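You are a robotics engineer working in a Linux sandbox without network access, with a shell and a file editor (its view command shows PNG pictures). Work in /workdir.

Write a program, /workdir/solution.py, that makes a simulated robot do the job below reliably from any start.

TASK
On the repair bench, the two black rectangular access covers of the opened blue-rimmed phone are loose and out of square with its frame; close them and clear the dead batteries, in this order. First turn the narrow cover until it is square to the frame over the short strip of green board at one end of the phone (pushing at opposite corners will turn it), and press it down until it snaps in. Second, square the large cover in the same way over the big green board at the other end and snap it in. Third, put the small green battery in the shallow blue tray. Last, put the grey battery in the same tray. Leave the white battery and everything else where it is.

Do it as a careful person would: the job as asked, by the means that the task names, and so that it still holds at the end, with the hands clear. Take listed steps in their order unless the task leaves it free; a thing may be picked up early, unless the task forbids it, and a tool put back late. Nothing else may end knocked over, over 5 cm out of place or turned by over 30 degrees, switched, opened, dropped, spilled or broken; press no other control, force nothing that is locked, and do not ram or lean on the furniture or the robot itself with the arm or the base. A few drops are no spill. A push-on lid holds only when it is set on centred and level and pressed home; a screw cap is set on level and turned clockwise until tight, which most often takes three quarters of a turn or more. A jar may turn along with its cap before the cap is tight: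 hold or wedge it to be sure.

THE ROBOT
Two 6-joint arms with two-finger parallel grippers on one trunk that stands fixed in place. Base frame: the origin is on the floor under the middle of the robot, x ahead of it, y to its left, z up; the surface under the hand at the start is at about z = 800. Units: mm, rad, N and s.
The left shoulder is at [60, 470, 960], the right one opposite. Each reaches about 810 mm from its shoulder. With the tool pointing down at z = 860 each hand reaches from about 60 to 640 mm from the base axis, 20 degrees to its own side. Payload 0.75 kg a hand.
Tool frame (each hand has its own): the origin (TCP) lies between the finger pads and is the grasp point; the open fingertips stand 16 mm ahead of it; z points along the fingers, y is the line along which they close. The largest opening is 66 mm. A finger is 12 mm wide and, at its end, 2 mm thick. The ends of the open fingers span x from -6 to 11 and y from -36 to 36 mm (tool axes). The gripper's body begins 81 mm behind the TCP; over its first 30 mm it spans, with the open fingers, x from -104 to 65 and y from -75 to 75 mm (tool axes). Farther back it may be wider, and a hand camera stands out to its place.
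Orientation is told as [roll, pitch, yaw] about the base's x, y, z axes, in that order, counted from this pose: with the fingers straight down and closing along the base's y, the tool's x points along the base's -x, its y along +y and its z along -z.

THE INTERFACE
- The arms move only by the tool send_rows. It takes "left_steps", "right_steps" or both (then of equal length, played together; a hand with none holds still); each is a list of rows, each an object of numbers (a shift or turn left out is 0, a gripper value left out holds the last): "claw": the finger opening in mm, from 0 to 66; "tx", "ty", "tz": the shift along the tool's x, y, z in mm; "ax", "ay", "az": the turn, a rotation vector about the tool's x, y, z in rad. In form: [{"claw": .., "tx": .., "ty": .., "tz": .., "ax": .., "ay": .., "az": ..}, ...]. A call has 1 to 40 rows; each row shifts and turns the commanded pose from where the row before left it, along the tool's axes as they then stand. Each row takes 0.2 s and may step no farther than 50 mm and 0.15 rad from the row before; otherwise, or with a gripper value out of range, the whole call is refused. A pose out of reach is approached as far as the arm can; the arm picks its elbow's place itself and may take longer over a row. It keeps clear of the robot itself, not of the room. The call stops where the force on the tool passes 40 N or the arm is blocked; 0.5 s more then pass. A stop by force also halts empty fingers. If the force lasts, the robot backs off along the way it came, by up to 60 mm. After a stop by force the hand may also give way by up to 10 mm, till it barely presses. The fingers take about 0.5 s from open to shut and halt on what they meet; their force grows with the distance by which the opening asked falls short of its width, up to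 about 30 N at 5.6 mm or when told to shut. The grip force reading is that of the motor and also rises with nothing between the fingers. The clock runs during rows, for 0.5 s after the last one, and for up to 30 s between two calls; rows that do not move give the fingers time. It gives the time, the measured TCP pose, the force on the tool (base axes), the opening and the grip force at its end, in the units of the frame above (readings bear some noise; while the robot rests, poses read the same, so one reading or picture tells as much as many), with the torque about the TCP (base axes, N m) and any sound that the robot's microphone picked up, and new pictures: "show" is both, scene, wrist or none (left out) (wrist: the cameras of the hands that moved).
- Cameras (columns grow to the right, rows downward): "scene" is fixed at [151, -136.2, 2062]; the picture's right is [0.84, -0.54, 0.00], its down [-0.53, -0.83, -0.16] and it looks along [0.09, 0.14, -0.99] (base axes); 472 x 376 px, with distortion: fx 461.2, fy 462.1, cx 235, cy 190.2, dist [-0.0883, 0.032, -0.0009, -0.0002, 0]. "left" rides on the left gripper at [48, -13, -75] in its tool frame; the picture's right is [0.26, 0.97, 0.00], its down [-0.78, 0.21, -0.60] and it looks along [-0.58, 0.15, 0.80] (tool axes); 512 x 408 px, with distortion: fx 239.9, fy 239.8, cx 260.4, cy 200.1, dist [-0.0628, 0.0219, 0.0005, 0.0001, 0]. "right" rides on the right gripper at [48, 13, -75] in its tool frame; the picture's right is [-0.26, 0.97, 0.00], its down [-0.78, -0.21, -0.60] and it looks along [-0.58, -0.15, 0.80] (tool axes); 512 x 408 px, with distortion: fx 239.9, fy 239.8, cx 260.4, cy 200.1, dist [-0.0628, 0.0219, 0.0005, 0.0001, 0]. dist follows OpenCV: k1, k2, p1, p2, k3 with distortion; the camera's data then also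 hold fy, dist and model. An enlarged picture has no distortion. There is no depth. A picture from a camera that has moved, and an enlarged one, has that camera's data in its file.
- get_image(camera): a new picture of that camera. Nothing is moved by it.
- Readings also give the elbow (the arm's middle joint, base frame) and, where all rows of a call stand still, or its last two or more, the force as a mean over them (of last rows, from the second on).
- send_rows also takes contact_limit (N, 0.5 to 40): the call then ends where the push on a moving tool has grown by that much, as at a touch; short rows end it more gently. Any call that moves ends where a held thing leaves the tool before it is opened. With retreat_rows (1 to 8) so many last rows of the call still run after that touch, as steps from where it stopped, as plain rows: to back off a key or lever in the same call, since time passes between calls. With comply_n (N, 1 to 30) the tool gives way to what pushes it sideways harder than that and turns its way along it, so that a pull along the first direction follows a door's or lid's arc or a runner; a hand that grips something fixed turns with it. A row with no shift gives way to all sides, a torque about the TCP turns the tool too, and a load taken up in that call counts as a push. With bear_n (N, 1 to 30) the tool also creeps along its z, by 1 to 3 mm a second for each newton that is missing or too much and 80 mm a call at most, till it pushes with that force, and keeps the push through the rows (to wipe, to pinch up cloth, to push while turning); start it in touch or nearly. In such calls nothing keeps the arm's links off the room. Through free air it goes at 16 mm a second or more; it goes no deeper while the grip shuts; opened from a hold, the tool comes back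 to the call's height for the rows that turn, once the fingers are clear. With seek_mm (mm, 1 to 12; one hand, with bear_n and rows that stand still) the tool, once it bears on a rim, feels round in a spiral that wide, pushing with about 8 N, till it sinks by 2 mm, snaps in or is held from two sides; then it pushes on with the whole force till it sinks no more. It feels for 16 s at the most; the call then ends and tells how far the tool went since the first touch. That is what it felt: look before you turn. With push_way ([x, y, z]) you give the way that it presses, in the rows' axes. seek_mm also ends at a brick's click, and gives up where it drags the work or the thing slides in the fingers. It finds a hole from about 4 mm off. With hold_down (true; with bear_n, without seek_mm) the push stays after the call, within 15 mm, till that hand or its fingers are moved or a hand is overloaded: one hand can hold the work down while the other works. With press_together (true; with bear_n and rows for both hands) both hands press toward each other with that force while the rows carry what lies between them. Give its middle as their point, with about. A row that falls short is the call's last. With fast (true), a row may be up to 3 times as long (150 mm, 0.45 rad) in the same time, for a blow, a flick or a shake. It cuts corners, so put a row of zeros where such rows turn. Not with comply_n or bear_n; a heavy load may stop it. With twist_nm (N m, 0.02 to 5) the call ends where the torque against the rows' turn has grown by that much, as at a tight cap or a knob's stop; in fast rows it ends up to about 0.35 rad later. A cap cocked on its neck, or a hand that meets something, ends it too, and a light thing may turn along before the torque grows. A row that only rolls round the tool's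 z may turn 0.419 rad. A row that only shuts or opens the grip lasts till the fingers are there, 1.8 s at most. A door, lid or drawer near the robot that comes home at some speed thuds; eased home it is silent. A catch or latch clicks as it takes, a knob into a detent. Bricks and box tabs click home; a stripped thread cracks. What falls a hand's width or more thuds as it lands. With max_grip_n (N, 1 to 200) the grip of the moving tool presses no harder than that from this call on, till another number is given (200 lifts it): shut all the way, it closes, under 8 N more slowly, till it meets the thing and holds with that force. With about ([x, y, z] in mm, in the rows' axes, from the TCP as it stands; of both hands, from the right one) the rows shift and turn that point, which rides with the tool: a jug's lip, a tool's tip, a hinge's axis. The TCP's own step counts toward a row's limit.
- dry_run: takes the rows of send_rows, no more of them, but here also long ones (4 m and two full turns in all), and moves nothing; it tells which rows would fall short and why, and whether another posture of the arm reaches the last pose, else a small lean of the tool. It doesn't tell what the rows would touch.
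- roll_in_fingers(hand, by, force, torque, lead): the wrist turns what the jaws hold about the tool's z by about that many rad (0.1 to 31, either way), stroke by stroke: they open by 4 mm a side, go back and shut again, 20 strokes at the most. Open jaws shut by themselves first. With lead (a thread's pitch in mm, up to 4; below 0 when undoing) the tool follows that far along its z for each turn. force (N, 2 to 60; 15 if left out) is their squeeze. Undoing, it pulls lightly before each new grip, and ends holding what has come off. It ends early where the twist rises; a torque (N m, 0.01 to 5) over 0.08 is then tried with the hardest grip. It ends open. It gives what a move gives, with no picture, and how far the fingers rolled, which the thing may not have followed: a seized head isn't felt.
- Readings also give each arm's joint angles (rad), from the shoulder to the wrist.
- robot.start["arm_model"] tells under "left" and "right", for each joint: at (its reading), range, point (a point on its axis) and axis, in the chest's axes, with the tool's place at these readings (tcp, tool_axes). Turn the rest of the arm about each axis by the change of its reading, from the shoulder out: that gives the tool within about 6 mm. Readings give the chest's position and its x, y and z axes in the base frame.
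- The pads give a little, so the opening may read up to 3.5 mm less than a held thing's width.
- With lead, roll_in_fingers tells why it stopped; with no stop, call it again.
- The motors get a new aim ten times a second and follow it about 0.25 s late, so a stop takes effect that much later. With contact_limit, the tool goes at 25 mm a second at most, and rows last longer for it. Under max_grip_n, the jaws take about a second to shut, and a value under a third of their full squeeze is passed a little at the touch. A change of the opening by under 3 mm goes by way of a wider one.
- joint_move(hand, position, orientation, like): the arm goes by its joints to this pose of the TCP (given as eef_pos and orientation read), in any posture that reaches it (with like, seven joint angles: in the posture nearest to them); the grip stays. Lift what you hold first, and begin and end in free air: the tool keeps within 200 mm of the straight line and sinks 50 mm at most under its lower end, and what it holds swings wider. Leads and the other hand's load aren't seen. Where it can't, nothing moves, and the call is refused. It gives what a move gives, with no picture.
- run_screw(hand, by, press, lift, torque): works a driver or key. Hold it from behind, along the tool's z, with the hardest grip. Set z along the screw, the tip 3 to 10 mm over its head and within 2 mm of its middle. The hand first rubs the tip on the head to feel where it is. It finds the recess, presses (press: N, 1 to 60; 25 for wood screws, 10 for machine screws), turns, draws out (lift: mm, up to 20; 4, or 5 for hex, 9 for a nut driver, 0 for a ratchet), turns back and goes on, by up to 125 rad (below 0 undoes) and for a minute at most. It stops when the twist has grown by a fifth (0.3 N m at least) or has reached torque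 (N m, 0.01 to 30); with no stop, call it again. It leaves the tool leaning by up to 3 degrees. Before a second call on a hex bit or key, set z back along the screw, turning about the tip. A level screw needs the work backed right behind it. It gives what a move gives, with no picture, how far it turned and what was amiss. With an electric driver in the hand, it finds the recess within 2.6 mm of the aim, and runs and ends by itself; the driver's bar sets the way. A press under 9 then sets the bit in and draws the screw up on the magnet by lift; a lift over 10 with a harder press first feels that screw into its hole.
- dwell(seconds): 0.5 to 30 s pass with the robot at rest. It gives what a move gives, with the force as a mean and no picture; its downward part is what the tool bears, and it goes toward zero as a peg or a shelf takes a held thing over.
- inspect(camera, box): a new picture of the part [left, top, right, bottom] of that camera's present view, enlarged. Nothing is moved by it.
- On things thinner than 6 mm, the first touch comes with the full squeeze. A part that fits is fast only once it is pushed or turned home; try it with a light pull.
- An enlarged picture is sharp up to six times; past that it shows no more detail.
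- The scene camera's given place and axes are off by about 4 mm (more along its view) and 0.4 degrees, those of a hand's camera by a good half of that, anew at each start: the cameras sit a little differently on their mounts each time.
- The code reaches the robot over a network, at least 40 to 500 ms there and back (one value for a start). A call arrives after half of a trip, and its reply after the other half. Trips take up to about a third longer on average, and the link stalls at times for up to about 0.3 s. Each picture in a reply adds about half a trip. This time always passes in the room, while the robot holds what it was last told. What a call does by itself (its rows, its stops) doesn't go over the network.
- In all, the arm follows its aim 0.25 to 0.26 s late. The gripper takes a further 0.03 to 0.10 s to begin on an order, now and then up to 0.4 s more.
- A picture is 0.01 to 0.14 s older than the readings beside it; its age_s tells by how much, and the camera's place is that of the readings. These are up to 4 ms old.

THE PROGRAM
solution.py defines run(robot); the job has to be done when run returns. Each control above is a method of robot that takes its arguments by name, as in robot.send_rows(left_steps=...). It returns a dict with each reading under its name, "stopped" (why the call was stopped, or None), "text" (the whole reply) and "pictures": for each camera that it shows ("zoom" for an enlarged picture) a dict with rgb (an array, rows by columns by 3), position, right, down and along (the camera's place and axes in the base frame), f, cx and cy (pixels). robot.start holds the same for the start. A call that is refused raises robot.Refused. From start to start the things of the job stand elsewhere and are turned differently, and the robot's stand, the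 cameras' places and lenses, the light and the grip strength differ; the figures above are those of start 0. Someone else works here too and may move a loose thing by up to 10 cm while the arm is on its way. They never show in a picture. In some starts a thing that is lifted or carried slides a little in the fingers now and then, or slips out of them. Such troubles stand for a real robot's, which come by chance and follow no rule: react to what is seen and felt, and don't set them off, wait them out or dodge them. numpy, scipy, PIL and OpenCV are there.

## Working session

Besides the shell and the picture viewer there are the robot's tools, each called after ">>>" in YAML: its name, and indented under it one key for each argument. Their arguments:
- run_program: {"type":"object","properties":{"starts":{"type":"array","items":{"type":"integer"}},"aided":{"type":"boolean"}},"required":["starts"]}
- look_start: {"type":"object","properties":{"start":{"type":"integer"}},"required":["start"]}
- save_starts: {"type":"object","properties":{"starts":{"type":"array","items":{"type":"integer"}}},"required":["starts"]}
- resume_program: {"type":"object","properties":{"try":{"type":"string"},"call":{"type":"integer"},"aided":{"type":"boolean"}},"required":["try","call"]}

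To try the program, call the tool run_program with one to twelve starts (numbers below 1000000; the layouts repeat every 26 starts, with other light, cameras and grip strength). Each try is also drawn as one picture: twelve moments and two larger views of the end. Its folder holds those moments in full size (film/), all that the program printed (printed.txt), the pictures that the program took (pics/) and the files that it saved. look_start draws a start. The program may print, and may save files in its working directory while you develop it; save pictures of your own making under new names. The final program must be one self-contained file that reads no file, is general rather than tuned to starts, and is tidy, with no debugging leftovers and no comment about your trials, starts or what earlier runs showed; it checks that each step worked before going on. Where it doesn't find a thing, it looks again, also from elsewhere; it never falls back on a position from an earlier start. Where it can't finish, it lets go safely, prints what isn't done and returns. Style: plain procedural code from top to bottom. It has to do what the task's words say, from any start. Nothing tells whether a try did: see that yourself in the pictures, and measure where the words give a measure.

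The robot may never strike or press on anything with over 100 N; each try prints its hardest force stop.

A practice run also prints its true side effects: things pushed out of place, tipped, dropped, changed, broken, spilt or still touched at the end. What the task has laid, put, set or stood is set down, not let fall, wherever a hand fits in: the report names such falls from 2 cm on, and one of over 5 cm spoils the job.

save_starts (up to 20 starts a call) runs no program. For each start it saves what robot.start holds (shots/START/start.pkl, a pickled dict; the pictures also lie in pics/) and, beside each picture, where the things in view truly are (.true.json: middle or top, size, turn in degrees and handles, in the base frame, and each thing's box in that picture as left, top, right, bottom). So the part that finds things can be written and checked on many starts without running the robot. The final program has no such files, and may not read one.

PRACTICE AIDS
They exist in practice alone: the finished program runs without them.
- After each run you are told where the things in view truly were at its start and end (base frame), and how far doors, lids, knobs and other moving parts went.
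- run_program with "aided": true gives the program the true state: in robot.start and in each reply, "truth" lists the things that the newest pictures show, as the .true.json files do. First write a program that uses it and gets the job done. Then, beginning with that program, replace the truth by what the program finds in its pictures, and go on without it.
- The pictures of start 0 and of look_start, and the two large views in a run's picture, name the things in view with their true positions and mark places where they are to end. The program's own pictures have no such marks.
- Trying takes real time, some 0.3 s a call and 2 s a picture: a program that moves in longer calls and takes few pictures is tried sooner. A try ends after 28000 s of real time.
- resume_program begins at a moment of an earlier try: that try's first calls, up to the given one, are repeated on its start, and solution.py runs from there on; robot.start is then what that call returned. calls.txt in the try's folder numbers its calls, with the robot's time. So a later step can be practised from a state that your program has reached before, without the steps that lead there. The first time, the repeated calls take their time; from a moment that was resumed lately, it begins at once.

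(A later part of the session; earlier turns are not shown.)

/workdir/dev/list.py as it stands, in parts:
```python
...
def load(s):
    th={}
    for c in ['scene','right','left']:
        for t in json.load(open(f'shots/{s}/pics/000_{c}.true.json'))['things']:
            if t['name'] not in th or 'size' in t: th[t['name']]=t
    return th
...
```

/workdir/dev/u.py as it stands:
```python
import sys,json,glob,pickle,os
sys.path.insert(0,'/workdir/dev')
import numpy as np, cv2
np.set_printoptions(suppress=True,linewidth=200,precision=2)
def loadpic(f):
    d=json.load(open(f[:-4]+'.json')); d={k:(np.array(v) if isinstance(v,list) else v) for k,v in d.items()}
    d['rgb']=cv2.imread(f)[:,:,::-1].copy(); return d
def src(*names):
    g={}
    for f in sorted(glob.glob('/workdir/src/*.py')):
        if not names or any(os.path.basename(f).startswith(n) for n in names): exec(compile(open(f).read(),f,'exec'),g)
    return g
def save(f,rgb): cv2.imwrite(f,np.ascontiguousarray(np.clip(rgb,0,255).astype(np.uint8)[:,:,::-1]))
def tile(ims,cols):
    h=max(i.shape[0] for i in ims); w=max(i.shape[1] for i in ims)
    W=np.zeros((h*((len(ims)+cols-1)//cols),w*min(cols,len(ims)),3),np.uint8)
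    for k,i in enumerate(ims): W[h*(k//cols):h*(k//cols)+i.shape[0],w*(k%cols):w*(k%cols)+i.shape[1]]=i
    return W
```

```bash
cd /workdir; cat src/70_job.py src/50_look.py; cat dev/mvt.py dev/h.py
```

```text
# ---------------------------------------------------------------- the job


def seat_gap(things, cover):
    return gap(cover, cover["pose"], things["phone"]["pose"] @ cover["seat"])


def snapped(arms):
    return sum(arm["snaps"] for arm in arms) > 0


def in_frame(things, cover):
    """Whether a cover lies near its seat and inside the phone's walls."""
    box = corners(cover, inverse(things["phone"]["pose"]) @ cover["pose"], 0.7)
    return seat_gap(things, cover) < 12 and np.all(np.abs(box[:, :2]) < things["phone"]["size"][:2] / 2 - 1.6)


def lay_in(arm, things, cover, grasp):
    """Lift a cover, turn it square to the frame and let it down into its seat."""
    over_rim = BENCH + things["phone"]["size"][2] + 0.5 - cover["pose"][2, 3]
    cover["presses"] = 0
    pick_up(arm, things, cover, raised(grasp, max(0.0, over_rim) if over_rim < 2 or seat_gap(things, cover) < 8 else 0.0))
    line_up(arm, things, cover, cover["seat"], 0.6)
    release(arm, cover)
    cover["pose"] = at_height(cover["pose"], BENCH + cover["bed"])


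def push_home(arm, things, cover, grasp):
    """Set the shut fingers down behind a cover and open them: that pushes it square against the frame's end."""
    seat, way = things["phone"]["pose"] @ cover["seat"], np.sign(cover["seat"][1, 3])
    behind = np.min(way * corners(cover, inverse(seat) @ cover["pose"])[:, 1]) - 7
    tips = seat @ frame([0, way * behind, 1.1]) @ grasp
    move(arm, raised(tips, 12), claw=0)
    arrive(arm, tips, 1.5, 0.7)
    reach = -cover["size"][1] / 2 - way * (inverse(seat) @ true_pose(arm))[1, 3]
    set_fingers(arm, 2 * (reach - 2.7))
    withdraw(arm)


def press_in(arms, arm, cover, grasp):
    """Press on the middle of a cover, harder each time, until it snaps."""
    cover["presses"] += 1
    set_fingers(arm, 5)
    arrive(arm, raised(settled(cover["pose"]) @ grasp, cover["size"][2]), 1.5, 1.5, tries=3)
    for force in (6, 12, 20):
        bear_down(arm, force)
        if snapped(arms):
            break
    withdraw(arm)


def close_cover(arms, things, cover):
    """Lay a cover square into its seat and press it until it is heard to snap."""
    look_over(arms, things, cover)
    if not snapped(arms):
        arm, grasp, _ = prepare(arms, things, cover, [cover["seat"]])
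        if cover["presses"] > 1 or not in_frame(things, cover):
            lay_in(arm, things, cover, grasp)
        come_over(arm, things, cover, grasp)
        if not in_frame(things, cover):
            raise RuntimeError(f"the {cover['name']} does not lie in the frame")
        if cover["presses"] or seat_gap(things, cover) > 1.6:
            push_home(arm, things, cover, grasp)
            come_over(arm, things, cover, grasp)
        press_in(arms, arm, cover, grasp)
        must_see(arm, things, cover)
    if not snapped(arms) or seat_gap(things, cover) > 4:
        raise RuntimeError(f"the {cover['name']} has not snapped in")


def slide_back(arms, things, thing):
    """Return a thing that was drawn nearer to where it lay."""
    for _ in range(2):
        if np.linalg.norm(thing["slid"]) > 32:
            slide(arms, things, thing, -thing["slid"])


def in_tray(things, battery):
    """Whether a battery lies inside the tray and does not lean on its rim."""
    box = corners(battery, inverse(things["tray"]["pose"]) @ battery["pose"])
    highest = 12.0 if tilt_of(battery["pose"]) < 0.05 else 10.5
    return np.all(np.abs(box[:, :2]) < things["tray"]["size"][:2] / 2) and box[::2, 2].max() < highest


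def tray_spots(things, battery):
    """The places for a battery at the ends of the tray: those beside the other battery, or else those on it."""
    spots = [frame([0, side * y, battery["bed"]], about_z(quarters * np.pi / 2)) for side in (-1, 1) for y, quarters in battery["slots"]]
    other = things["grey" if battery is things["green"] else "green"]
    if other["pose"] is None or not is_over(other, things["tray"]):
        return spots
    taken = corners(other, inverse(things["tray"]["pose"]) @ other["pose"])[:, 1]
    spans = [corners(battery, spot)[:, 1] for spot in spots]
    room = [max(taken.min() - span.max(), span.min() - taken.max()) for span in spans]
    if max(room) > 2:
        return [spot for spot, free in zip(spots, room) if free > 2]
    return [raised(spot, other["size"][2]) for spot, free in zip(spots, room) if free > max(room) - 6]


def put_in_tray(arms, things, battery):
    """Look at the battery and the tray, carry it just over the rim and set it down on the tray's floor."""
    look_over(arms, things, battery)
    if not in_tray(things, battery):
        arm, grasp, spot = prepare(arms, things, battery, tray_spots(things, battery))
        planned = things["tray"]["pose"]
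        look_over([arm], things, things["tray"])
        check_still(things["tray"], planned)
        pick_up(arm, things, battery, grasp)
        line_up(arm, things, battery, spot, 1.5)
        lowest = min(true_pose(arm)[2, 3], battery["pose"][2, 3])
        move(arm, raised(true_pose(arm), BENCH + spot[2, 3] + 1 - lowest), speed=15)
        release(arm, battery)
        must_see(arm, things, battery)
        if not in_tray(things, battery):
            raise RuntimeError(f"the {battery['name']} does not lie in the tray")


def clear_hands(arms, things, _):
    clear_way(arms, None)


def attempt(arms, things, step, key, times):
    """Do a step, starting it afresh after each setback. False if it could not be done."""
    for arm in arms:
        arm["snaps"] = 0
    for _ in range(times):
        try:
            let_go(arms, things)
            step(arms, things, things.get(key))
            return True
        except (RuntimeError, arms[0]["robot"].Refused) as trouble:
            print(f"Setback: {trouble}.")
    return False


def run(robot):
    arms, things = [make_arm(robot, side) for side in ("right", "left")], make_things()
    for arm in arms:
        measure_tips(arm, robot.start["pictures"][arm["side"]])
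    steps = [(close_cover, "narrow"), (close_cover, "large"), (put_in_tray, "green"), (put_in_tray, "grey")]
    while steps and attempt(arms, things, *steps[0], times=8):
        steps.pop(0)
    for key in ("phone", "tray"):
        attempt(arms, things, slide_back, key, times=2)
    attempt(arms, things, clear_hands, None, times=3)
    print("Not done: " + ", ".join(things[key]["name"] for _, key in steps) if steps else "All done.")
def credible(result):
    """The less of a thing is shown, the better that part has to match."""
    return result["match"] > max(0.62, 0.92 - 0.6 * result["shown"]) and result["shown"] > 0.14 and result["colour"] < 0.55


def best_fit(view, thing, guesses, doubt, camera_doubt, reaches):
    results = [fit(view, thing, guess, doubt, camera_doubt, reaches) for guess in guesses]
    return max(filter(credible, results), key=merit, default=None)


def sure(result, match):
    return result is not None and result["match"] > match


def telling(result):
    """Whether a fit is good and full enough to tell the camera's height and tilt by itself."""
    return sure(result, 0.88) and result["shown"] > 0.4


def better(near, far, margin=0.1):
    """A fit near the expected place gives way only to a clearly better one elsewhere."""
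    return far if far and (not near or merit(far) > merit(near) + margin) else near


def both_ways(guesses):
    return guesses + [guess @ HALF_TURN for guess in guesses]


def find_anywhere(view, thing, middle, radius, camera_doubt, reaches):
    """The best fit of a thing that lies on the bench within `radius` of `middle`, or None."""
    guesses = search(view, thing, at_height(levelled(middle), BENCH), radius, 90, 2.0, 5)
    return best_fit(view, thing, both_ways(guesses), LEVEL, camera_doubt, reaches)


def find_level(view, thing, camera_doubt):
    """The fit of a thing on the bench, near its last place or farther off; it also corrects the camera's pose."""
    last = at_height(levelled(thing["pose"]), BENCH)
    found = best_fit(view, thing, [last], LEVEL, camera_doubt, WIDE_SWEEP)
    if not sure(found, 0.93):
        found = better(found, best_fit(view, thing, [last], LEVEL, camera_doubt, NARROW_SWEEP), 0.03)
        found = better(found, best_fit(view, thing, search(view, thing, last, 22, 12, 1.5, 3), LEVEL, camera_doubt, SWEEP), 0.03)
    for up in (-5, 5):
        if not telling(found):
            other = dict(view, pose=raised(view["pose"], up), pivot=view["pivot"] + [0, 0, up])
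            free = best_fit(other, thing, search(other, thing, last, 22, 12, 1.5, 2), LEVEL, HAND_CAMERA, SWEEP)
            found = better(found, free if telling(free) or not found and sure(free, 0.75) else None, 0.03)
    if not sure(found, 0.8):
        far = find_anywhere(view, thing, last, 130, camera_doubt, WIDE_SWEEP)
        found = better(found, far if sure(far, 0.8) and far["shown"] > 0.55 else None)
    return found


def lying_flat(thing, pose, base):
    """The pose of a thing if it lay flat at that place: inside its base, on the base's rim or on the bench."""
    within, half = inverse(base["pose"]) @ pose, base["size"][:2] / 2
    if np.all(np.abs(corners(thing, within, 2)[:, :2]) < half - 1):
        return at_height(levelled(pose), BENCH + thing["bed"])
    return at_height(levelled(pose), BENCH + base["size"][2] * np.all(np.abs(within[:2, 3]) < half))


def find_loose(view, thing, base):
    """The fit of a thing that is held, or that lies in or on its base in any way."""
    found = None
    if thing["pose"] is not None:
        guesses = [guess for up in (0, -3.5, 3.5) for guess in search(view, thing, raised(thing["pose"], up), 8, 10, 0.8)]
        found = best_fit(view, thing, guesses, LOOSE, FIXED, NARROW_SWEEP)
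    if not thing["hand"] and not sure(found, 0.8):
        guesses = [guess for up in (2, 7) for guess in search(view, thing, raised(base["pose"], up), 120, 180, 1.3, 3)]
        found = better(found, best_fit(view, thing, both_ways(guesses), LOOSE, FIXED, SWEEP))
    if not found:
        return None
    # Height and tilt are hard to see: unless the picture clearly differs, they are taken as expected.
    expected = thing["pose"] if thing["hand"] else lying_flat(thing, found["pose"], base)
    off = inverse(expected) @ found["pose"]
    if abs(off[2, 3] - 0.5) < 3 and tilt_of(off) < 0.08:
        return best_fit(view, thing, [expected @ at_height(levelled(off), 0)], LEVEL, FIXED, NARROW_SWEEP) or found
    return found


# ---------------------------------------------------------------- looking

LOOK_HEIGHT = 60.0  # of the fingertips over the bench


def measure_tips(arm, picture):
    """Find the open fingertips in a hand camera's picture: this fixes where they are for that camera."""
    edges = [stroke(finger, 1.0) for edge in FINGER_EDGES for finger in both_fingers(edge, arm["width"])]
    fingers, view = make_thing("fingers", (0, 0, 0), edges), plain_view(picture)
    guesses = [arm["read"] @ TIP @ frame(shift) for shift in np.vstack([np.zeros(3), 3 * np.eye(3), -3 * np.eye(3)])]
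    best = best_fit(view, fingers, guesses, [4, 4, 4, 0.1, 0.1, 0.1], FIXED, WIDE_SWEEP)
    if best:
        arm["tip"] = inverse(arm["read"]) @ best["pose"]


def hand_picture(arm):
    return arm["robot"].get_image(camera=arm["side"])["pictures"][arm["side"]]


def hand_view(arm):
    tips, view = true_pose(arm), plain_view(hand_picture(arm))
    view.update(pose=tips @ inverse(arm["read"] @ arm["tip"]) @ view["pose"], pivot=tips[:3, 3])
    return hiding(view, [apply(tips, finger) for hull in FINGER_HULLS for finger in both_fingers(hull, arm["width"])])


def scene_view(robot):
    """An enlarged picture of the bench within the hands' reach."""
    camera = robot.start["pictures"]["scene"]
    area = apply(MIDDLE, [(x, y, 0) for x in (-230, 230) for y in (-340, 360)])
    pixels = project(camera, apply(inverse(camera_pose(camera)), area))
    box = np.r_[np.maximum(pixels.min(axis=0), 0), np.minimum(pixels.max(axis=0), camera["rgb"].shape[1::-1])]
    return plain_view(robot.inspect(camera="scene", box=[int(value) for value in box])["pictures"]["zoom"])


def is_over(thing, base, margin=0.0):
    return np.all(np.abs(apply(inverse(base["pose"]), thing["pose"][:3, 3])[:2]) < base["size"][:2] / 2 + margin)


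def rides_on(thing, base):
    """Whether a thing has to be looked for together with its base: unless it lies flat on the bench, it has."""
    if thing["hand"] or thing["pose"] is None:
        return True
    return is_over(thing, base, 45.0 if thing["pose"][2, 3] > BENCH + 1 else 0.0)


def see(arm, things, thing):
    """Measure a thing from where the hand is, with the phone or tray that it is on or over. False if it isn't seen.

    What lies on the bench gives the camera's true height and tilt, and so the arm's error,
    which changes only as the arm's posture does.
    """
    view = hand_view(arm)
    base = things[thing["base"]] if thing["base"] and rides_on(thing, things[thing["base"]]) else thing
    riders = [other for other in things.values() if other["base"] == base["name"] and rides_on(other, base)]
    if thing["hand"]:
        thing["pose"] = true_pose(arm) @ thing["in hand"]
    known = [rider for rider in riders if rider["pose"] is not None]
    doubt = HAND_CAMERA * min(1.0, 0.1 + 0.5 * np.abs(arm["angles"] - arm["seen at"])[:5].max())
    found = find_level(hiding(view, [corners(rider, rider["pose"], 0.0 if rider["hand"] else 1.5) for rider in known]), base, doubt)
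    if not found:
        return False
    if telling(found):
        arm["seen at"] = arm["angles"]
    tips = found["camera"] @ inverse(view["pose"]) @ true_pose(arm)
    note_error(arm, tips)
    for rider in known:
        rider["pose"] = tips @ rider["in hand"] if rider["hand"] else found["pose"] @ inverse(base["pose"]) @ rider["pose"]
    base["pose"], view["pose"] = found["pose"], found["camera"]
    for rider in riders:
        if rider is thing or rider["pose"] is None:
            found = find_loose(view, rider, base)
            if found:
                rider["pose"] = found["pose"]
            elif rider is thing:
                return False
    if thing["hand"]:
        thing["in hand"] = inverse(tips) @ thing["pose"]
    return True


def must_see(arm, things, thing):
    if not see(arm, things, thing):
        raise RuntimeError(f"lost sight of the {thing['name']}")


def withdraw(arm, height=LOOK_HEIGHT):
    """Lift the hand to this height over the bench, at first straight up, and only then open it."""
    now = true_pose(arm)
    if now[2, 3] < BENCH + 25:
        move(arm, raised(now, 18))
    if now[2, 3] < BENCH + height - 15:
        move(arm, within_reach(arm, at_height(now, BENCH + height)), speed=120, claw=WIDE)


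def park(arm):
    """Take the hand out of the way and out of the fixed camera's view of the bench."""
    place = np.array([340.0, np.copysign(420.0, arm["shoulder"][1]), BENCH + 220])
    if np.linalg.norm(true_pose(arm)[:3, 3] - place) > 40:
        withdraw(arm)
        move(arm, pointing_down(place, 0.0), speed=200, claw=WIDE)


def clear_way(arms, arm):
    for other in arms:
        if other is not arm:
            park(other)


def survey(arms, things, arm=None):
    """Look over the whole bench with the fixed camera, or with this arm's."""
    clear_way(arms, arm)
    if arm:
        withdraw(arm)
        move(arm, pointing_down([380.0, np.copysign(110.0, arm["shoulder"][1]), BENCH + 230], 0.0), speed=200, claw=WIDE)
    view = hand_view(arm) if arm else scene_view(arms[0]["robot"])
    for key in ("phone", "tray", "green", "grey"):
        found = find_anywhere(view, things[key], MIDDLE, 380, HAND_CAMERA if arm else SCENE_CAMERA, SWEEP if arm else NARROW_SWEEP)
        if found and (not arm or sure(found, 0.75) and found["colour"] < 0.3):
            things[key]["pose"] = found["pose"]
    things["narrow"]["pose"] = things["large"]["pose"] = None


def hover(arms, pose, height):
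    """Bring the nearer hand over this pose, square to it; returns its arm."""
    arm = min(arms, key=lambda arm: bearing(arm, pose[:3, 3])[0])
    clear_way(arms, arm)
    outward = bearing(arm, pose[:3, 3])[1]
    yaw = outward + wrap(2 * (yaw_of(pose) - outward)) / 2
    withdraw(arm)
    move(arm, within_reach(arm, pointing_down(np.r_[pose[:2, 3], BENCH + height], yaw)), speed=160, claw=WIDE)
    return arm


def look_over(arms, things, thing):
    """Find a thing from above; if it isn't where it was, or its base is unknown, search with each camera in turn."""
    base = things.get(thing["base"], thing)
    for round_, looker in enumerate([None, None, *arms]):
        if round_ > 0:
            survey(arms, things, looker)
        if base["pose"] is not None:
            for height in (LOOK_HEIGHT, 2.2 * LOOK_HEIGHT):
                if see(hover(arms, (base if thing["pose"] is None else thing)["pose"], height), things, thing):
                    return
    raise RuntimeError(f"cannot find the {(base if base['pose'] is None else thing)['name']}")



# pretend that things were moved: shift the beliefs
RNG=np.random.default_rng(); DONE=set()
def fool(things,key,tag,dist):
    if tag in DONE: return
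    DONE.add(tag); t=things[key]
    while True:
        a=RNG.uniform(0,6.28); d=np.r_[dist*np.cos(a),dist*np.sin(a),0]; p=t['pose'][:3,3]+d
        if 230<p[0]<480 and -220<p[1]<330: break
    T=frame(p,about_z(RNG.uniform(-0.5,0.5)))@frame(-t['pose'][:3,3])
    for o in things.values():
        if o['pose'] is not None and not o['hand'] and (o is t or o['base']==key and is_over(o,t)) and o is not t: o['pose']=T@o['pose']
    t['pose']=T@t['pose']; note('FOOL',tag,d.round())
def _co(arm,things,thing,grasp):
    k=[k for k,t in things.items() if t is thing][0]
    if k=='large': fool(things,'phone','phone before large',RNG.uniform(50,100))
    if k in('green','grey'): fool(things,k,k,RNG.uniform(50,100))
spy_on('come_over',None,_co)
def _lu(arm,things,thing,*a):
    if thing['base']=='tray': fool(things,'tray','tray with '+thing['name'],RNG.uniform(40,100))
spy_on('line_up',None,_lu)

# ---- dev harness
import pickle,time
np.set_printoptions(suppress=True,linewidth=200,precision=2)
KEY={'phone':'blue opened phone','narrow':'speaker cover','large':'board cover','green':'old green battery','grey':'worn grey battery','tray':'shallow blue tray'}
LOG=open('log.txt','w'); REC=[]; SEEN=[]; G={}
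def note(*a): print(*a,file=LOG,flush=True)
def sh(p): return None if p is None else np.r_[p[:3,3],np.degrees(Rotation.from_matrix(p[:3,:3]).as_euler('xyz'))].round(1)
def sht(p): return sh(p@frame([0,0,0],DOWN))
class Spy:
    def __init__(s,r): s.r=r; s.start=r.start; s.Refused=r.Refused; s.last=r.start; s.n=0; s.t=0
    def __getattr__(s,n):
        def f(**k):
            rep=getattr(s.r,n)(**k); s.last=rep; s.n+=1; s.t=rep.get('time_s',s.t)
            REC.append((n,k,{a:b for a,b in rep.items() if a!='pictures'}))
            if rep.get('stopped'): note('   STOP',s.n,rep['stopped'])
            if rep.get('heard'): note('   HEARD',s.n,rep['heard'])
            return rep
        return f
def spy_on(name,after=None,before=None):
    old=globals()[name]
    def new(*a,**k):
        if before: before(*a,**k)
        try: r=old(*a,**k)
        except RuntimeError as e:
            if name in ('close_cover','put_in_tray'): note('!! SETBACK',G['robot'].n,e)
            raise
        if after: after(r,*a,**k)
        return r
    new.__name__=name; globals()[name]=new
def res(r): return '-' if not r else '%.2f/%.2f/%.2f'%(r['match'],r['shown'],r['colour'])
Q=[]
spy_on('find_level',lambda r,v,t,*a:Q.append(t['name'][:5]+' '+res(r)))
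spy_on('find_loose',lambda r,v,t,b:Q.append(t['name'][:5]+' '+res(r)))
spy_on('find_anywhere',lambda r,v,t,*a:Q.append('(any '+t['name'][:5]+' '+res(r)+')'))
def _before_see(arm,things,thing):
    G['pre']=pickle.dumps(({k:v for k,v in arm.items() if k!='robot'},{k:{a:b for a,b in t.items() if a in('pose','hand','in hand')} for k,t in things.items()},thing['name']))
def _see(r,arm,things,thing):
    SEEN.append((G['robot'].n,G['pre']))
    b=things[thing['base']] if thing['base'] else None
    rel=sh(thing['pose'])
    if b and thing['pose'] is not None and rides_on(thing,b): rel='rel %s base %s'%(sh(inverse(b['pose']@thing.get('seat',np.eye(4)))@thing['pose']),sh(b['pose'])[[0,1,5]])
    note(' ',G['robot'].n,arm['side'][0],'H' if thing['hand'] else '', 'z%.1f'%true_pose(arm)[2,3],' '.join(Q),rel,'err',np.r_[(true_pose(arm)-arm['read']@arm['tip'])[2,3],np.degrees(turn_of(arm['spin']))[:2]].round(1),'' if r else 'NOT SEEN'); Q.clear()
spy_on('see',_see,_before_see)
spy_on('survey',lambda r,arms,things,arm=None:(note('survey',G['robot'].n,' '.join(Q),[sh(t['pose'])[[0,1,5]] for t in things.values() if t['pose'] is not None]),Q.clear()))
spy_on('easiest_carry',lambda r,*a:note('plan',r[0]['side'],sht(r[1])[3:],sh(r[2])[[1,5]],r[3].round()))
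spy_on('measure_tips',lambda r,arm,p:note('tips',arm['side'],sh(arm['tip'])[:3]))
for _n in ('close_cover','put_in_tray'): spy_on(_n,None,lambda arms,things,t:note('==',t['name'],G['robot'].n,'t',G['robot'].t))
spy_on('slide',None,lambda arms,things,t,s:note('slide',t['name'],s))
spy_on('push_home',None,lambda *a:note('   push home',G['robot'].n))
spy_on('recover_command',None,lambda *a:note('   recover',G['robot'].n))
spy_on('bear_down',None,lambda arm,f:note('   press',f,G['robot'].n))
spy_on('check_hold',None,lambda arm,t,w:abs(arm['width']+1-w)>1.5 and note('   width',arm['width'],w))
def _arr(r,arm,goal,*a,**k): note('   arrive x%d'%(G['robot'].n-G['n0']),'b',arm['bias'].round(1),(true_pose(arm)[:3,3]-goal[:3,3]).round(1),'z%.1f'%goal[2,3])
spy_on('arrive',_arr,lambda *a,**k:G.update(n0=G['robot'].n))
_run=run
def run(robot):
    G['robot']=Spy(robot); t=time.process_time()
    try: _run(G['robot'])
    finally:
        note('moves',np.mean(MV or [[0]],0).round(1),np.std(MV or [[0]],0).round(1)); note('END calls',G['robot'].n,'t',G['robot'].t,'cpu',round(time.process_time()-t)); pickle.dump(REC,open('rec.pkl','wb')); pickle.dump(SEEN,open('seen.pkl','wb'))
MV=[]
def _mv(r,arm,*goals,**k):
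    d=true_pose(arm)[:3,3]-goals[-1][:3,3]; MV.append(d)
    if np.abs(d).max()>5: note('   move off',G['robot'].n,d.round(1),'z%.0f'%goals[-1][2,3])
spy_on('move',_mv)
```

```bash
cd /workdir; ls runs | tail -5; ls runs/032_start386; cat runs/032_start386/printed.txt | head -40; python3 - <<'E'
import pickle
R=pickle.load(open('runs/032_start386/rec.pkl','rb'))
for i,(n,k,r) in enumerate(R,1):
    if r.get('heard') or 'heard' in r.get('text','') or 'snap' in r.get('text',''): print(i,n,r.get('heard'),[l for l in r['text'].split('\n') if 'heard' in l or 'snap' in l])
for i in range(55,98):
    n,k,r=R[i-1]
    if n=='send_rows': print(i,len(k.get('right_steps',[])),r['right_eef_pos'],r['right_contact_force'],r['right_grip_width'],r['right_grip_force'])
E
```

```text
031_start388
031_start389
032_start372
032_start382
032_start386
calls.txt
film
film.png
log.txt
pics
printed.txt
rec.pkl
seen.pkl
solution.py
Setback: lost sight of the large cover.
Setback: the large cover has not snapped in.
Setback: the right hand stopped in row 6 (right hand): the force on the tool passed its limit at 40 N (the readings are from after the stop).
Setback: the large cover is not in the fingers.
Setback: the large cover has not snapped in.
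Setback: the large cover has not snapped in.
Setback: the large cover is not in the fingers.
Setback: the large cover has not snapped in.
Not done: large cover, green battery, grey battery
35 send_rows snap ['heard: snap']
55 4 [488.5, -93.5, 837.2] [3.8, 3.7, 5.4] 65.5 0.0
56 9 [487.0, -94.1, 820.9] [9.0, 6.9, 7.2] 65.4 0.2
57 9 [488.4, -94.1, 826.1] [7.3, 5.1, 5.1] 65.5 0.0
58 9 [486.7, -94.4, 822.5] [-13.8, -14.3, 2.2] 65.5 0.0
59 9 [486.9, -94.1, 823.9] [9.2, 6.2, 5.2] 65.5 0.0
60 4 [486.8, -94.3, 823.4] [-11.0, -10.6, 2.3] 56.8 33.0
61 4 [486.7, -93.4, 836.9] [-3.2, -3.4, -8.8] 56.8 33.2
62 11 [469.5, -86.1, 838.1] [25.1, 22.0, -2.0] 56.8 32.7
64 9 [469.4, -86.2, 825.9] [0.5, 0.0, 4.2] 56.8 33.5
65 9 [468.9, -85.8, 825.5] [-2.1, -2.4, 5.0] 56.8 33.1
67 9 [469.4, -86.5, 825.6] [4.1, 2.0, 4.4] 56.8 32.3
68 9 [468.3, -86.6, 825.2] [-5.4, -5.9, 5.3] 56.8 32.8
69 9 [468.3, -87.9, 823.5] [-13.4, -12.7, 3.7] 56.8 32.6
70 9 [469.8, -87.0, 824.4] [6.8, 5.2, 6.3] 56.8 32.7
71 9 [468.9, -86.8, 825.3] [-1.3, -2.0, 5.5] 56.8 33.2
72 9 [469.2, -86.4, 824.4] [-18.2, -16.5, 3.4] 56.8 32.9
74 9 [468.8, -87.4, 826.7] [0.5, -0.7, 4.9] 56.8 33.2
75 9 [468.4, -87.1, 825.6] [-2.3, -3.2, 3.6] 56.8 32.8
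76 9 [469.8, -86.8, 827.5] [6.4, 4.2, 5.4] 56.8 33.2
77 9 [469.2, -88.3, 825.3] [-17.2, -16.5, 1.2] 56.8 32.8
78 9 [468.8, -86.5, 826.2] [-6.3, -6.7, 2.7] 56.8 33.6
79 9 [470.4, -88.0, 827.5] [1.5, 0.6, 4.9] 56.8 33.3
81 9 [469.5, -86.8, 826.0] [7.4, 4.9, 4.6] 56.8 32.7
83 4 [469.4, -87.0, 824.9] [2.8, 2.4, 2.9] 62.7 0.0
84 4 [470.3, -85.7, 842.5] [-3.5, -4.3, -8.4] 62.7 0.1
85 3 [468.5, -87.1, 877.4] [-3.5, -3.1, -9.1] 65.5 0.0
86 2 [471.6, -87.6, 866.5] [5.1, 5.0, 6.4] 65.5 0.0
88 5 [471.7, -87.5, 834.9] [4.7, 4.1, 6.1] 65.5 0.1
90 4 [470.6, -87.3, 831.5] [4.4, 3.1, 4.3] 5.4 0.0
91 9 [470.3, -87.7, 824.8] [-9.4, -10.0, 2.1] 5.4 0.1
92 6 [470.2, -87.9, 823.1] [-9.5, -8.9, 9.9] 5.3 0.0
93 6 [470.4, -87.9, 822.9] [5.6, 7.6, 19.9] 5.3 0.2
94 6 [470.3, -88.0, 822.6] [7.6, 11.1, 25.1] 5.3 0.0
95 5 [476.6, -93.7, 841.1] [0.4, 0.6, -8.6] 5.4 0.0
96 2 [470.1, -86.5, 876.1] [-2.8, -3.3, -8.7] 65.8 0.0
```

```bash
cd /workdir; ls runs/032_start386/film runs/032_start386/pics | head -100; cat dev/rp.py; sed -n 1,5p runs/032_start386/calls.txt
```

```text
runs/032_start386/film:
00_0s.png
01_33s.png
02_50s.png
03_71s.png
04_92s.png
05_129s.png
06_154s.png
07_198s.png
08_239s.png
09_301s.png
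10_364s.png
11_459s.png

runs/032_start386/pics:
000_left.json
000_left.png
000_right.json
000_right.png
000_scene.json
000_scene.png
004_zoom.json
004_zoom.png
007_right.json
007_right.png
010_right.json
010_right.png
012_right.json
012_right.png
020_right.json
020_right.png
029_right.json
029_right.png
034_right.json
034_right.png
040_right.json
040_right.png
042_right.json
042_right.png
050_right.json
050_right.png
053_right.json
053_right.png
055_right.json
055_right.png
058_right.json
058_right.png
060_right.json
060_right.png
063_zoom.json
063_zoom.png
066_right.json
066_right.png
069_right.json
069_right.png
071_right.json
071_right.png
082_right.json
082_right.png
086_right.json
086_right.png
095_right.json
095_right.png
103_right.json
103_right.png
105_right.json
105_right.png
111_right.json
111_right.png
113_right.json
113_right.png
122_right.json
122_right.png
125_right.json
125_right.png
127_right.json
127_right.png
129_right.json
129_right.png
139_right.json
139_right.png
141_right.json
141_right.png
154_right.json
154_right.png
156_right.json
156_right.png
158_right.json
158_right.png
172_right.json
172_right.png
175_right.json
175_right.png
177_right.json
177_right.png
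185_right.json
185_right.png
188_right.json
188_right.png
190_right.json
# replay helper: rebuild the views of a run
from u import *
import time
globals().update(src())
def sh(p): return None if p is None else np.r_[p[:3,3],np.degrees(Rotation.from_matrix(p[:3,:3]).as_euler('xyz'))].round(1)
def rundir(s): return sorted(glob.glob(f'/workdir/runs/*_start{s}'))[-1] if '_' not in str(s) else f'/workdir/runs/{s}'
class Rb:
    def __init__(s,pic): s.pic=pic
    def get_image(s,camera): return {'pictures':{camera:s.pic}}
def state(s,n):
    d=rundir(s)
    for k,b in pickle.load(open(d+'/seen.pkl','rb')):
        if k==n:
            arm,th,name=pickle.loads(b); T=make_things(); arm.setdefault('seen at',np.full(6,9.0))
            if int(os.path.basename(d)[:3])<=26: tp=arm['read']@arm['tip']; note_error(arm,frame(tp[:3,3]+arm['shift'],arm['spin']@tp[:3,:3]))
            pass
            for k in th: T[k].update(th[k])
            rec=pickle.load(open(d+'/rec.pkl','rb')); i=sum(r[0] in('get_image','inspect') for r in rec[:n])-1
            f=sorted((x for x in glob.glob(d+'/pics/*.png') if '/000_' not in x),key=lambda x:int(os.path.basename(x).split('_')[0])); arm['robot']=Rb(loadpic(f[i]))
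            return arm,T,[t for t in T.values() if t['name']==name][0]
def calls(s): return [k for k,b in pickle.load(open(rundir(s)+'/seen.pkl','rb'))]
def draw(view,items,k=2,camera=None):
    pic=view['picture']; im=cv2.resize(pic['rgb'],None,fx=k,fy=k,interpolation=cv2.INTER_CUBIC)
    for t,pose in items:
        pts,px,n=edge_points(pic,inverse(view['pose'] if camera is None else camera)@pose,t['model']); vis=in_view(view,pts[None])[0]
        off,cl=np.where(t['model'][:,6]>0,*(edge_offsets(i,px,n,1.5) for i in shades(pic,t)))
        for p,v,o,c in zip(px,vis,off,cl):
            q=np.round((p+0.5)*k-0.5).astype(int)
            if 0<=q[0]<im.shape[1]-1 and 0<=q[1]<im.shape[0]-1: im[q[1]:q[1]+2,q[0]:q[0]+2]=(0,0,255) if not v else (0,255,0) if c>0.3 and abs(o)<1.05 else (255,0,0)
    return im
if __name__=='__main__':
    ims=[]
    for a in sys.argv[1:]:
        s,n=a.split(':'); arm,T,t=state(s,int(n)); ok=see(arm,T,t); v=hand_view(arm)
        b=T[t['base']] if t['base'] and rides_on(t,T[t['base']]) else None
        im=draw(v,[(x,x['pose']) for x in (b,t) if x is not None and x['pose'] is not None],k=1.5)
        cv2.putText(im,a,(5,20),0,0.7,(255,255,0),2); ims.append(im[:480]); print(a,ok)
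    save("dev/m.png",cv2.resize(tile(ims,2),None,fx=0.8,fy=0.8,interpolation=cv2.INTER_AREA))
1 4.0 s send_rows
2 6.1 s send_rows
3 6.3 s inspect
4 18.4 s send_rows
5 18.6 s get_image
```

View /workdir/runs/032_start386/film.png

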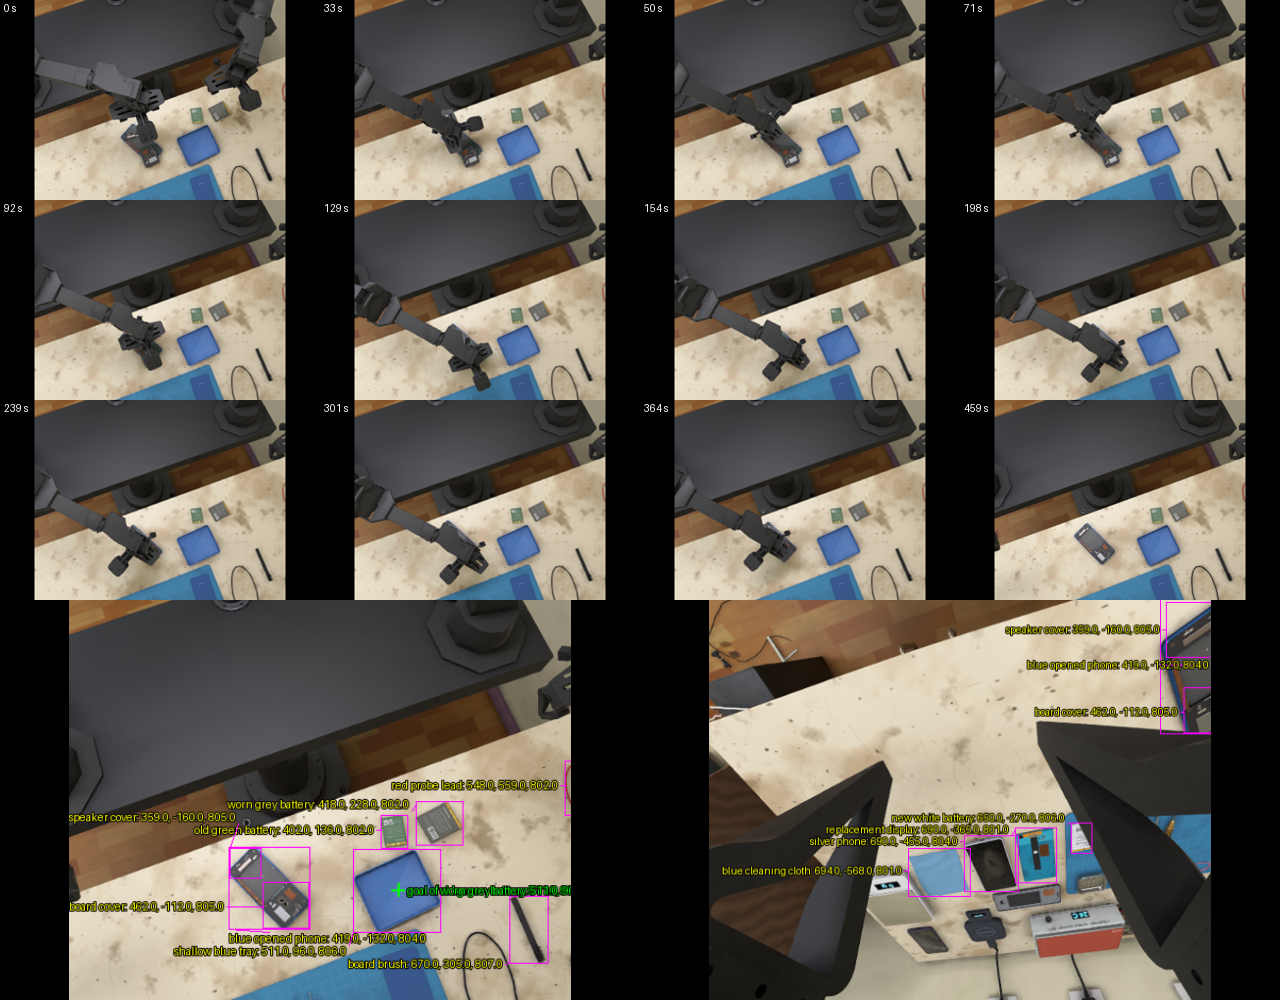

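```bash
cd /workdir; ls -d runs/*_start386; sed -n 1,60p runs/031_start386/log.txt | cut -c1-200; cat src/40_things.py
```

```text
runs/031_start386
runs/032_start386
tips right [ 4.9 -1.7 15.8]
tips left [ 3.7  0.6 16.7]
== narrow cover 0 t 0
survey 3 (any phone 0.76/1.00/0.10) (any tray 1.00/1.00/0.04) (any green 1.00/1.00/0.04) (any grey  1.00/1.00/0.05) [array([ 426.4, -108.5,  -61.3]), array([ 399.5,  132.3, -102.1]), array([415.2, 223
  5 r  z859.2 (any phone 0.79/0.85/0.07) phone 0.79/0.85/0.08 narro 0.99/1.00/0.00 large 0.97/1.00/0.00 rel [  0.9  17.1  -0.    0.    0.  -34.3] base [ 428.8 -106.9  -61.5] err [-0.5 -0.2 -1.8] 
plan right [  0.   0. 180.] [-66.   0.] [481. 462.]
  7 r  z850.0 phone 0.98/0.78/0.10 narro 0.99/1.00/0.00 rel [  1.   17.2   0.   -0.    0.  -34.5] base [ 427.4 -108.5  -62.2] err [-0.7 -0.3 -1.4] 
  9 r  z818.8 phone 0.97/0.70/0.11 narro 0.98/1.00/0.00 rel [  1.1  17.1   0.    0.    0.  -34.7] base [ 428.3 -109.6  -62.5] err [-0.6 -0.4 -1.4] 
   arrive x1 b [-0.  -0.3 -0. ] [0.  0.9 0.1] z804.1
  15 r H z823.2 phone 0.95/0.45/0.10 narro 0.99/0.90/0.00 rel [ 0.9  0.1 20.4 -0.1  0.1 -0.6] base [ 427.8 -110.   -62. ] err [-0.7 -0.5 -1.2] 
   arrive x3 b [0.1 0.3 0.3] [ 0.  -0.1 -0.1] z809.8
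  19 r H z809.7 phone 0.89/0.40/0.10 narro 0.99/0.91/0.00 rel [-0.6  0.5  6.8  0.2 -0.2  0.1] base [ 428.  -110.8  -62.1] err [-0.7 -0.6 -1.1] 
   arrive x2 b [-0.2  0.3  0.3] [0.1 0.1 0.2] z809.8
  22 r H z811.0 phone 0.95/0.40/0.10 narro 0.99/0.91/0.00 rel [ 0.2  0.1  8.2 -0.5 -0.8 -0. ] base [ 428.3 -110.7  -62.2] err [ 0.3 -1.5 -1.2] 
  27 r  z850.0 phone 1.00/0.63/0.10 narro 1.00/1.00/0.00 rel [-0.4 -0.1 -0.   0.   0.   0.4] base [ 427.5 -109.4  -61.9] err [ 0.1 -1.4 -1.3] 
  29 r  z818.4 phone 0.95/0.56/0.10 narro 0.96/1.00/0.00 rel [-0.2 -0.1  0.  -0.   0.   0.2] base [ 428.4 -110.5  -62.1] err [ 0.1 -1.4 -1.3] 
   HEARD 31 snap
   arrive x1 b [-0.1  0.4  0.4] [-0.4 -0.5 -0.4] z807.8
   press 6 31
  35 r  z859.1 phone 0.99/0.64/0.10 narro 1.00/1.00/0.00 rel [ 0.3 -0.2 -0.   0.   0.   0.4] base [ 427.  -109.   -61.9] err [ 0.1 -1.4 -1.4] 
== large cover 35 t 67.0
  37 r  z858.8 phone 0.99/0.31/0.08 large 0.76/1.00/0.00 rel [16.7  6.   3.4  0.  -0.  66.1] base [ 424.3 -107.8  -60.9] err [-0.7 -1.1 -1.8] 
plan right [0. 0. 0.] [47.2  0. ] [572. 565.]
  39 r  z853.3 phone 1.00/0.28/0.08 large 0.76/1.00/0.00 rel [16.7  6.   3.4  0.  -0.  66.2] base [ 424.6 -108.1  -60.8] err [-0.3 -0.8 -2. ] 
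  41 r  z821.6 phone 0.96/0.24/0.10 large 0.66/1.00/0.00 rel [16.8  5.7  3.4  0.  -0.  66.1] base [ 424.9 -108.6  -61.1] err [-0.5 -0.8 -2.1] 
   arrive x1 b [0.1 0.2 0.6] [-0.9  0.7 -0.5] z808.0
  47 r H z822.5 phone 0.99/0.33/0.25 large 0.66/1.00/0.00 rel [ 0.3 -0.1 19.4 -0.5 -0.1 -0.8] base [ 423.1 -107.3  -61.1] err [ 0.2 -1.1 -1.9] 
   arrive x6 b [0.7 0.3 1.5] [-0.7 -0.9 -1.1] z809.8
  54 r H z808.0 phone 0.97/0.41/0.25 large 0.81/1.00/0.00 rel [-0.  -1.8  4.9 -0.7 -1.1  0.5] base [ 424.4 -107.3  -61.2] err [-0.5 -2.1 -2.3] 
   arrive x5 b [ 0.8 -0.   1.7] [-0.4  0.1 -0.9] z809.8
  60 r H z808.8 phone 0.99/0.41/0.25 large 0.74/1.00/0.00 rel [ 0.1 -0.7  5.7 -0.3 -0.1  0.1] base [ 424.7 -106.9  -61.2] err [-0.8 -2.2 -2.4] 
   arrive x1 b [ 0.8 -0.1  1.7] [0.1 0.1 0.2] z809.8
  62 r H z810.1 phone 1.00/0.36/0.25 large 0.79/1.00/0.00 rel [-0.4  0.5  6.9 -0.4  0.3  0.1] base [ 424.3 -107.3  -61.1] err [-0.7 -2.2 -2.3] 
  67 r  z845.8 phone 1.00/0.65/0.07 large 0.97/1.00/0.00 rel [ 0.  -0.6  0.  -0.  -0.  -0.1] base [ 426.1 -105.4  -60.9] err [-1.  -2.2 -2.4] 
  69 r  z817.0 phone 0.99/0.63/0.07 large 0.78/1.00/0.00 rel [ 0.1 -0.6 -0.  -0.  -0.  -0.1] base [ 426.3 -106.2  -61.1] err [-1.3 -2.3 -2.3] 
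   HEARD 72 snap
   arrive x2 b [ 0.5 -0.3  1.4] [-0.3 -0.3 -0.4] z807.8
   press 6 72
  76 r  z859.1 phone 1.00/0.62/0.08 large 0.98/1.00/0.00 rel [-0.4 -0.2  0.  -0.  -0.  -0. ] base [ 426.2 -105.4  -60.8] err [-1.2 -2.3 -2.3] 
== green battery 76 t 140.1
  79 l  z863.5 green 0.98/1.00/0.07 [ 406.7  140.4  800.    -0.     0.  -106.3] err [ 2.6 -2.1  0.4] 
plan left [  0.    6.9 180. ] [ 38.5 -90. ] [473. 547.]
  81 l  z860.7 tray 1.00/0.82/0.02 [513.1  99.  800.   -0.    0.   -0.9] err [ 2.8 -2.1 -0.6] 
  83 l  z848.8 green 1.00/1.00/0.06 [ 403.6  140.2  800.     0.    -0.  -106.9] err [ 3.7 -1.9 -0.5] 
  85 l  z816.6 green 0.99/1.00/0.06 [ 402.9  140.1  800.     0.    -0.  -107.1] err [ 3.8 -1.9 -0.5] 
   arrive x3 b [0. 0. 0.] [-0.1  0.9  2.6] z799.9
  93 l H z823.2 tray 1.00/0.26/0.08 green 0.97/0.85/0.06 rel [  3.6  38.4  20.8  -0.1   0.3 -90.2] base [508.9  98.6  -1.2] err [ 3.7 -2.  -0.5] 
   arrive x1 b [-0.  -0.1  0.1] [ 0.1  0.2 -0.5] z811.8
  95 l H z811.1 tray 1.00/0.38/0.07 green 0.97/0.85/0.05 rel [  0.3  39.    8.6  -0.7   0.2 -90. ] base [508.4  98.7  -1.1] err [ 3.5 -1.9 -0.1] 
  100 l  z862.7 tray 1.00/0.53/0.01 green 1.00/1.00/0.06 rel [ -1.7  39.3   3.7  -0.    0.  -89.9] base [511.8  98.7  -1.4] err [ 3.8 -1.9  0.2] 
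== grey battery 100 t 184.8
  102 l  z861.6 grey  1.00/1.00/0.06 [420.4 232.3 800.    0.    0.    2.2] err [ 2.7 -2.5 -0.5] 
plan left [  0.   20.6 -90. ] [-22. -90.] [492. 549.]
  104 l  z860.6 tray 1.00/0.81/0.04 [515.8  98.6 800.   -0.    0.   -1.3] err [ 2.5 -2.  -0.7] 
  106 l  z848.7 grey  1.00/1.00/0.03 [422.6 233.4 800.    0.    0.    2.8] err [-0.6 -2.3 -0.7] 
  108 l  z816.7 grey  0.89/1.00/0.03 [423.1 233.3 800.    0.    0.    2.7] err [-0.7 -2.3 -0.8] 
   arrive x1 b [-0.  -0.1  0.1] [ 0.5 -0.1  2.5] z801.6
  115 l H z823.5 tray 0.99/0.53/0.02 grey  0.93/0.89/0.05 rel [ -5.  -21.8  19.2  -1.3  -1.  -90.1] base [519.9  98.8  -0.9] err [ 2.2 -3.4  0.1] 
   arrive x1 b [-0.  -0.3  0.5] [ 0.   0.7 -1.3] z813.6
  117 l H z812.2 tray 1.00/0.50/0.01 grey  0.87/0.90/0.04 rel [  0.4 -21.3   7.9  -0.4  -0.1 -89.9] base [520.   99.   -0.9] err [ 1.8 -3.6  0.2] 
# ---------------------------------------------------------------- the things of the job (mm)

BENCH = 800.0
MIDDLE = frame([400.0, 40.0, BENCH])  # of the part of the bench that the hands reach

# One finger, with y counted outward from its face: its outline as the camera sees it, and two hulls.
FINGER_EDGES = [[(-18.3, 3.7, -36.8), (-4.75, 0, 0), (4.75, 0, 0)], [(4.75, 2.77, 0), (11.0, 17.0, -31.8)]]
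FINGER_HULLS = [
    [(-5, 0, 0), (5, 0, 0), (5, 3, 0), (-30, 5, -66), (16, 0, -56), (16, 28, -56), (-30, 40, -66)],
    [(16, 0, -56), (16, 28, -56), (24, 0, -62), (24, 34, -62), (24, 0, -80), (24, 60, -80), (-30, 5, -75), (-30, 60, -75)],
]

# Colours, as the logarithms of green over red and of blue over red.
GREY, GREEN, BLUE, YELLOW, ORANGE = (0, -0.08), (0.22, 0), (0.35, 0.74), (-0.16, -0.65), (-0.32, -0.55)


def eye(x, y, z, radius=1.7):
    return outline(x, y, z, 2 * radius, 2 * radius, radius, bright=True, pitch=min(1.5, 0.75 * radius))


def plate(x, y, z, length, width):
    return outline(x, y, z, length, width, 0, bright=True)


def patch(x, y, z, length, width, colour):
    xs, ys = np.meshgrid(np.linspace(-0.5, 0.5, 7) * length + x, np.linspace(-0.5, 0.5, 7) * width + y)
    return np.stack([xs, ys, np.full_like(xs, z)], -1), colour


def make_thing(name, size, edges, patches=(), **more):
    """A thing's frame has its origin in the middle of its underside."""
    return {"name": name, "size": np.array(size), "model": np.vstack(edges), "patches": patches, "grip": 0.0,
            "floor": [0, 0, size[2]], "base": None, "pose": None, "hand": None, "slid": np.zeros(3), **more}


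def make_battery(name, width, length, colour, **more):
    edges = [outline(0, 0, 4.4, width, length, 1.5, wall=4.0), plate(0.197 * width, -0.308 * length, 4.6, 0.4 * width, 0.158 * length)]
    patches = [patch(0, 0, 4.6, 0.8 * width, 0.6 * length, colour), patch(0, 0.445 * length, 4.6, 0.8 * width, 2, YELLOW)]
    return make_thing(name, (width, length, 4.6), edges, patches, base="tray", bed=3.7, **more)


def make_things():
    rim = outline(0, 0, 4.6, 74, 157, 9, wall=1.4, bulge=2.4, pitch=2.0)
    buttons = (rim[:, 0] > 36) & ((np.abs(rim[:, 1] - 6) < 5.5) | (np.abs(rim[:, 1] - 32.5) < 12))
    rim[buttons, 0] += 0.4
    phone = make_thing(
        "phone", (74, 157, 7),
        [rim, stroke([(29.35, -52, 5.65), (29.35, 17, 5.65)], 3.0),
         eye(-7.4, -23.95, 2.7, 1.1), eye(13.3, -29.0, 2.7, 0.95), eye(-24.75, 6.05, 2.7, 0.95), eye(-2.45, -37.6, 2.7, 0.95)],
        [patch(0, -5, 2.7, 40, 60, GREY), patch(31.5, -18, 5.6, 2, 56, ORANGE)], floor=[0, -5, 2.7])
    narrow = make_thing(
        "narrow cover", (69, 20.6, 3.7),
        [plate(3.0, 2.97, 4.0, 31.5, 6.55), plate(-21.0, 6.5, 4.05, 8.65, 3.15), plate(12.3, -5.4, 3.9, 8.05, 1.8),
         eye(-28.0, -3, 3.8), eye(28.0, -3, 3.8)],
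        base="phone", bed=3.6, seat=frame([0, -66.0, 3.6]), presses=0)
    large = make_thing(
        "large cover", (69, 58, 3.7),
        [plate(17.0, 7.85, 3.8, 15.55, 29.55), plate(-19.5, -7.15, 3.6, 13.3, 20.35), plate(16.9, -14.15, 3.8, 8.65, 3.1),
         eye(-0.05, -1.05, 3.95, 4.6), eye(-0.05, -11.15, 3.95, 4.6), eye(-28.9, 20.95, 3.4), eye(28.9, -25.3, 3.4)],
        base="phone", bed=3.6, seat=frame([0, 47.2, 3.6]), presses=0)
    green = make_battery("green battery", 44, 60, GREEN, slots=[(38.5, 1), (38.5, -1)])
    grey = make_battery("grey battery", 61, 73, GREY, slots=[(23.5, 0), (23.5, 2), (22, 1), (22, -1)], grip=np.pi / 2)
    tray = make_thing(
        "tray", (115, 135, 13), [outline(0, 0, 12.5, 115, 135, 7, wall=10, bulge=0.5, pitch=2.5)],
        [(outline(0, 0, 8, 103, 123, 7)[None, :, :3], BLUE)], floor=[0, 0, 3.7])
    return {"phone": phone, "narrow": narrow, "large": large, "green": green, "grey": grey, "tray": tray}


def corners(thing, pose, inset=0.0):
    """The corners of a thing's box at this pose."""
    size = thing["size"] - [2 * inset, 2 * inset, 0]
    return apply(pose, np.array([(x, y, z) for x in (-0.5, 0.5) for y in (-0.5, 0.5) for z in (0, 1)]) * size)


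def both_fingers(points, width):
    points = np.array(points, float) + [0, width / 2, 0]
    return points * [1, -1, 1], points[::-1]
```

```bash
cd /workdir; python3 dev/rp.py 032_start386:52 032_start386:73 032_start386:82 032_start386:89 032_start386:97 032_start386:204
```

```text
032_start386:52 True
032_start386:73 True
032_start386:82 True
032_start386:89 True
032_start386:97 True
032_start386:204 True
```

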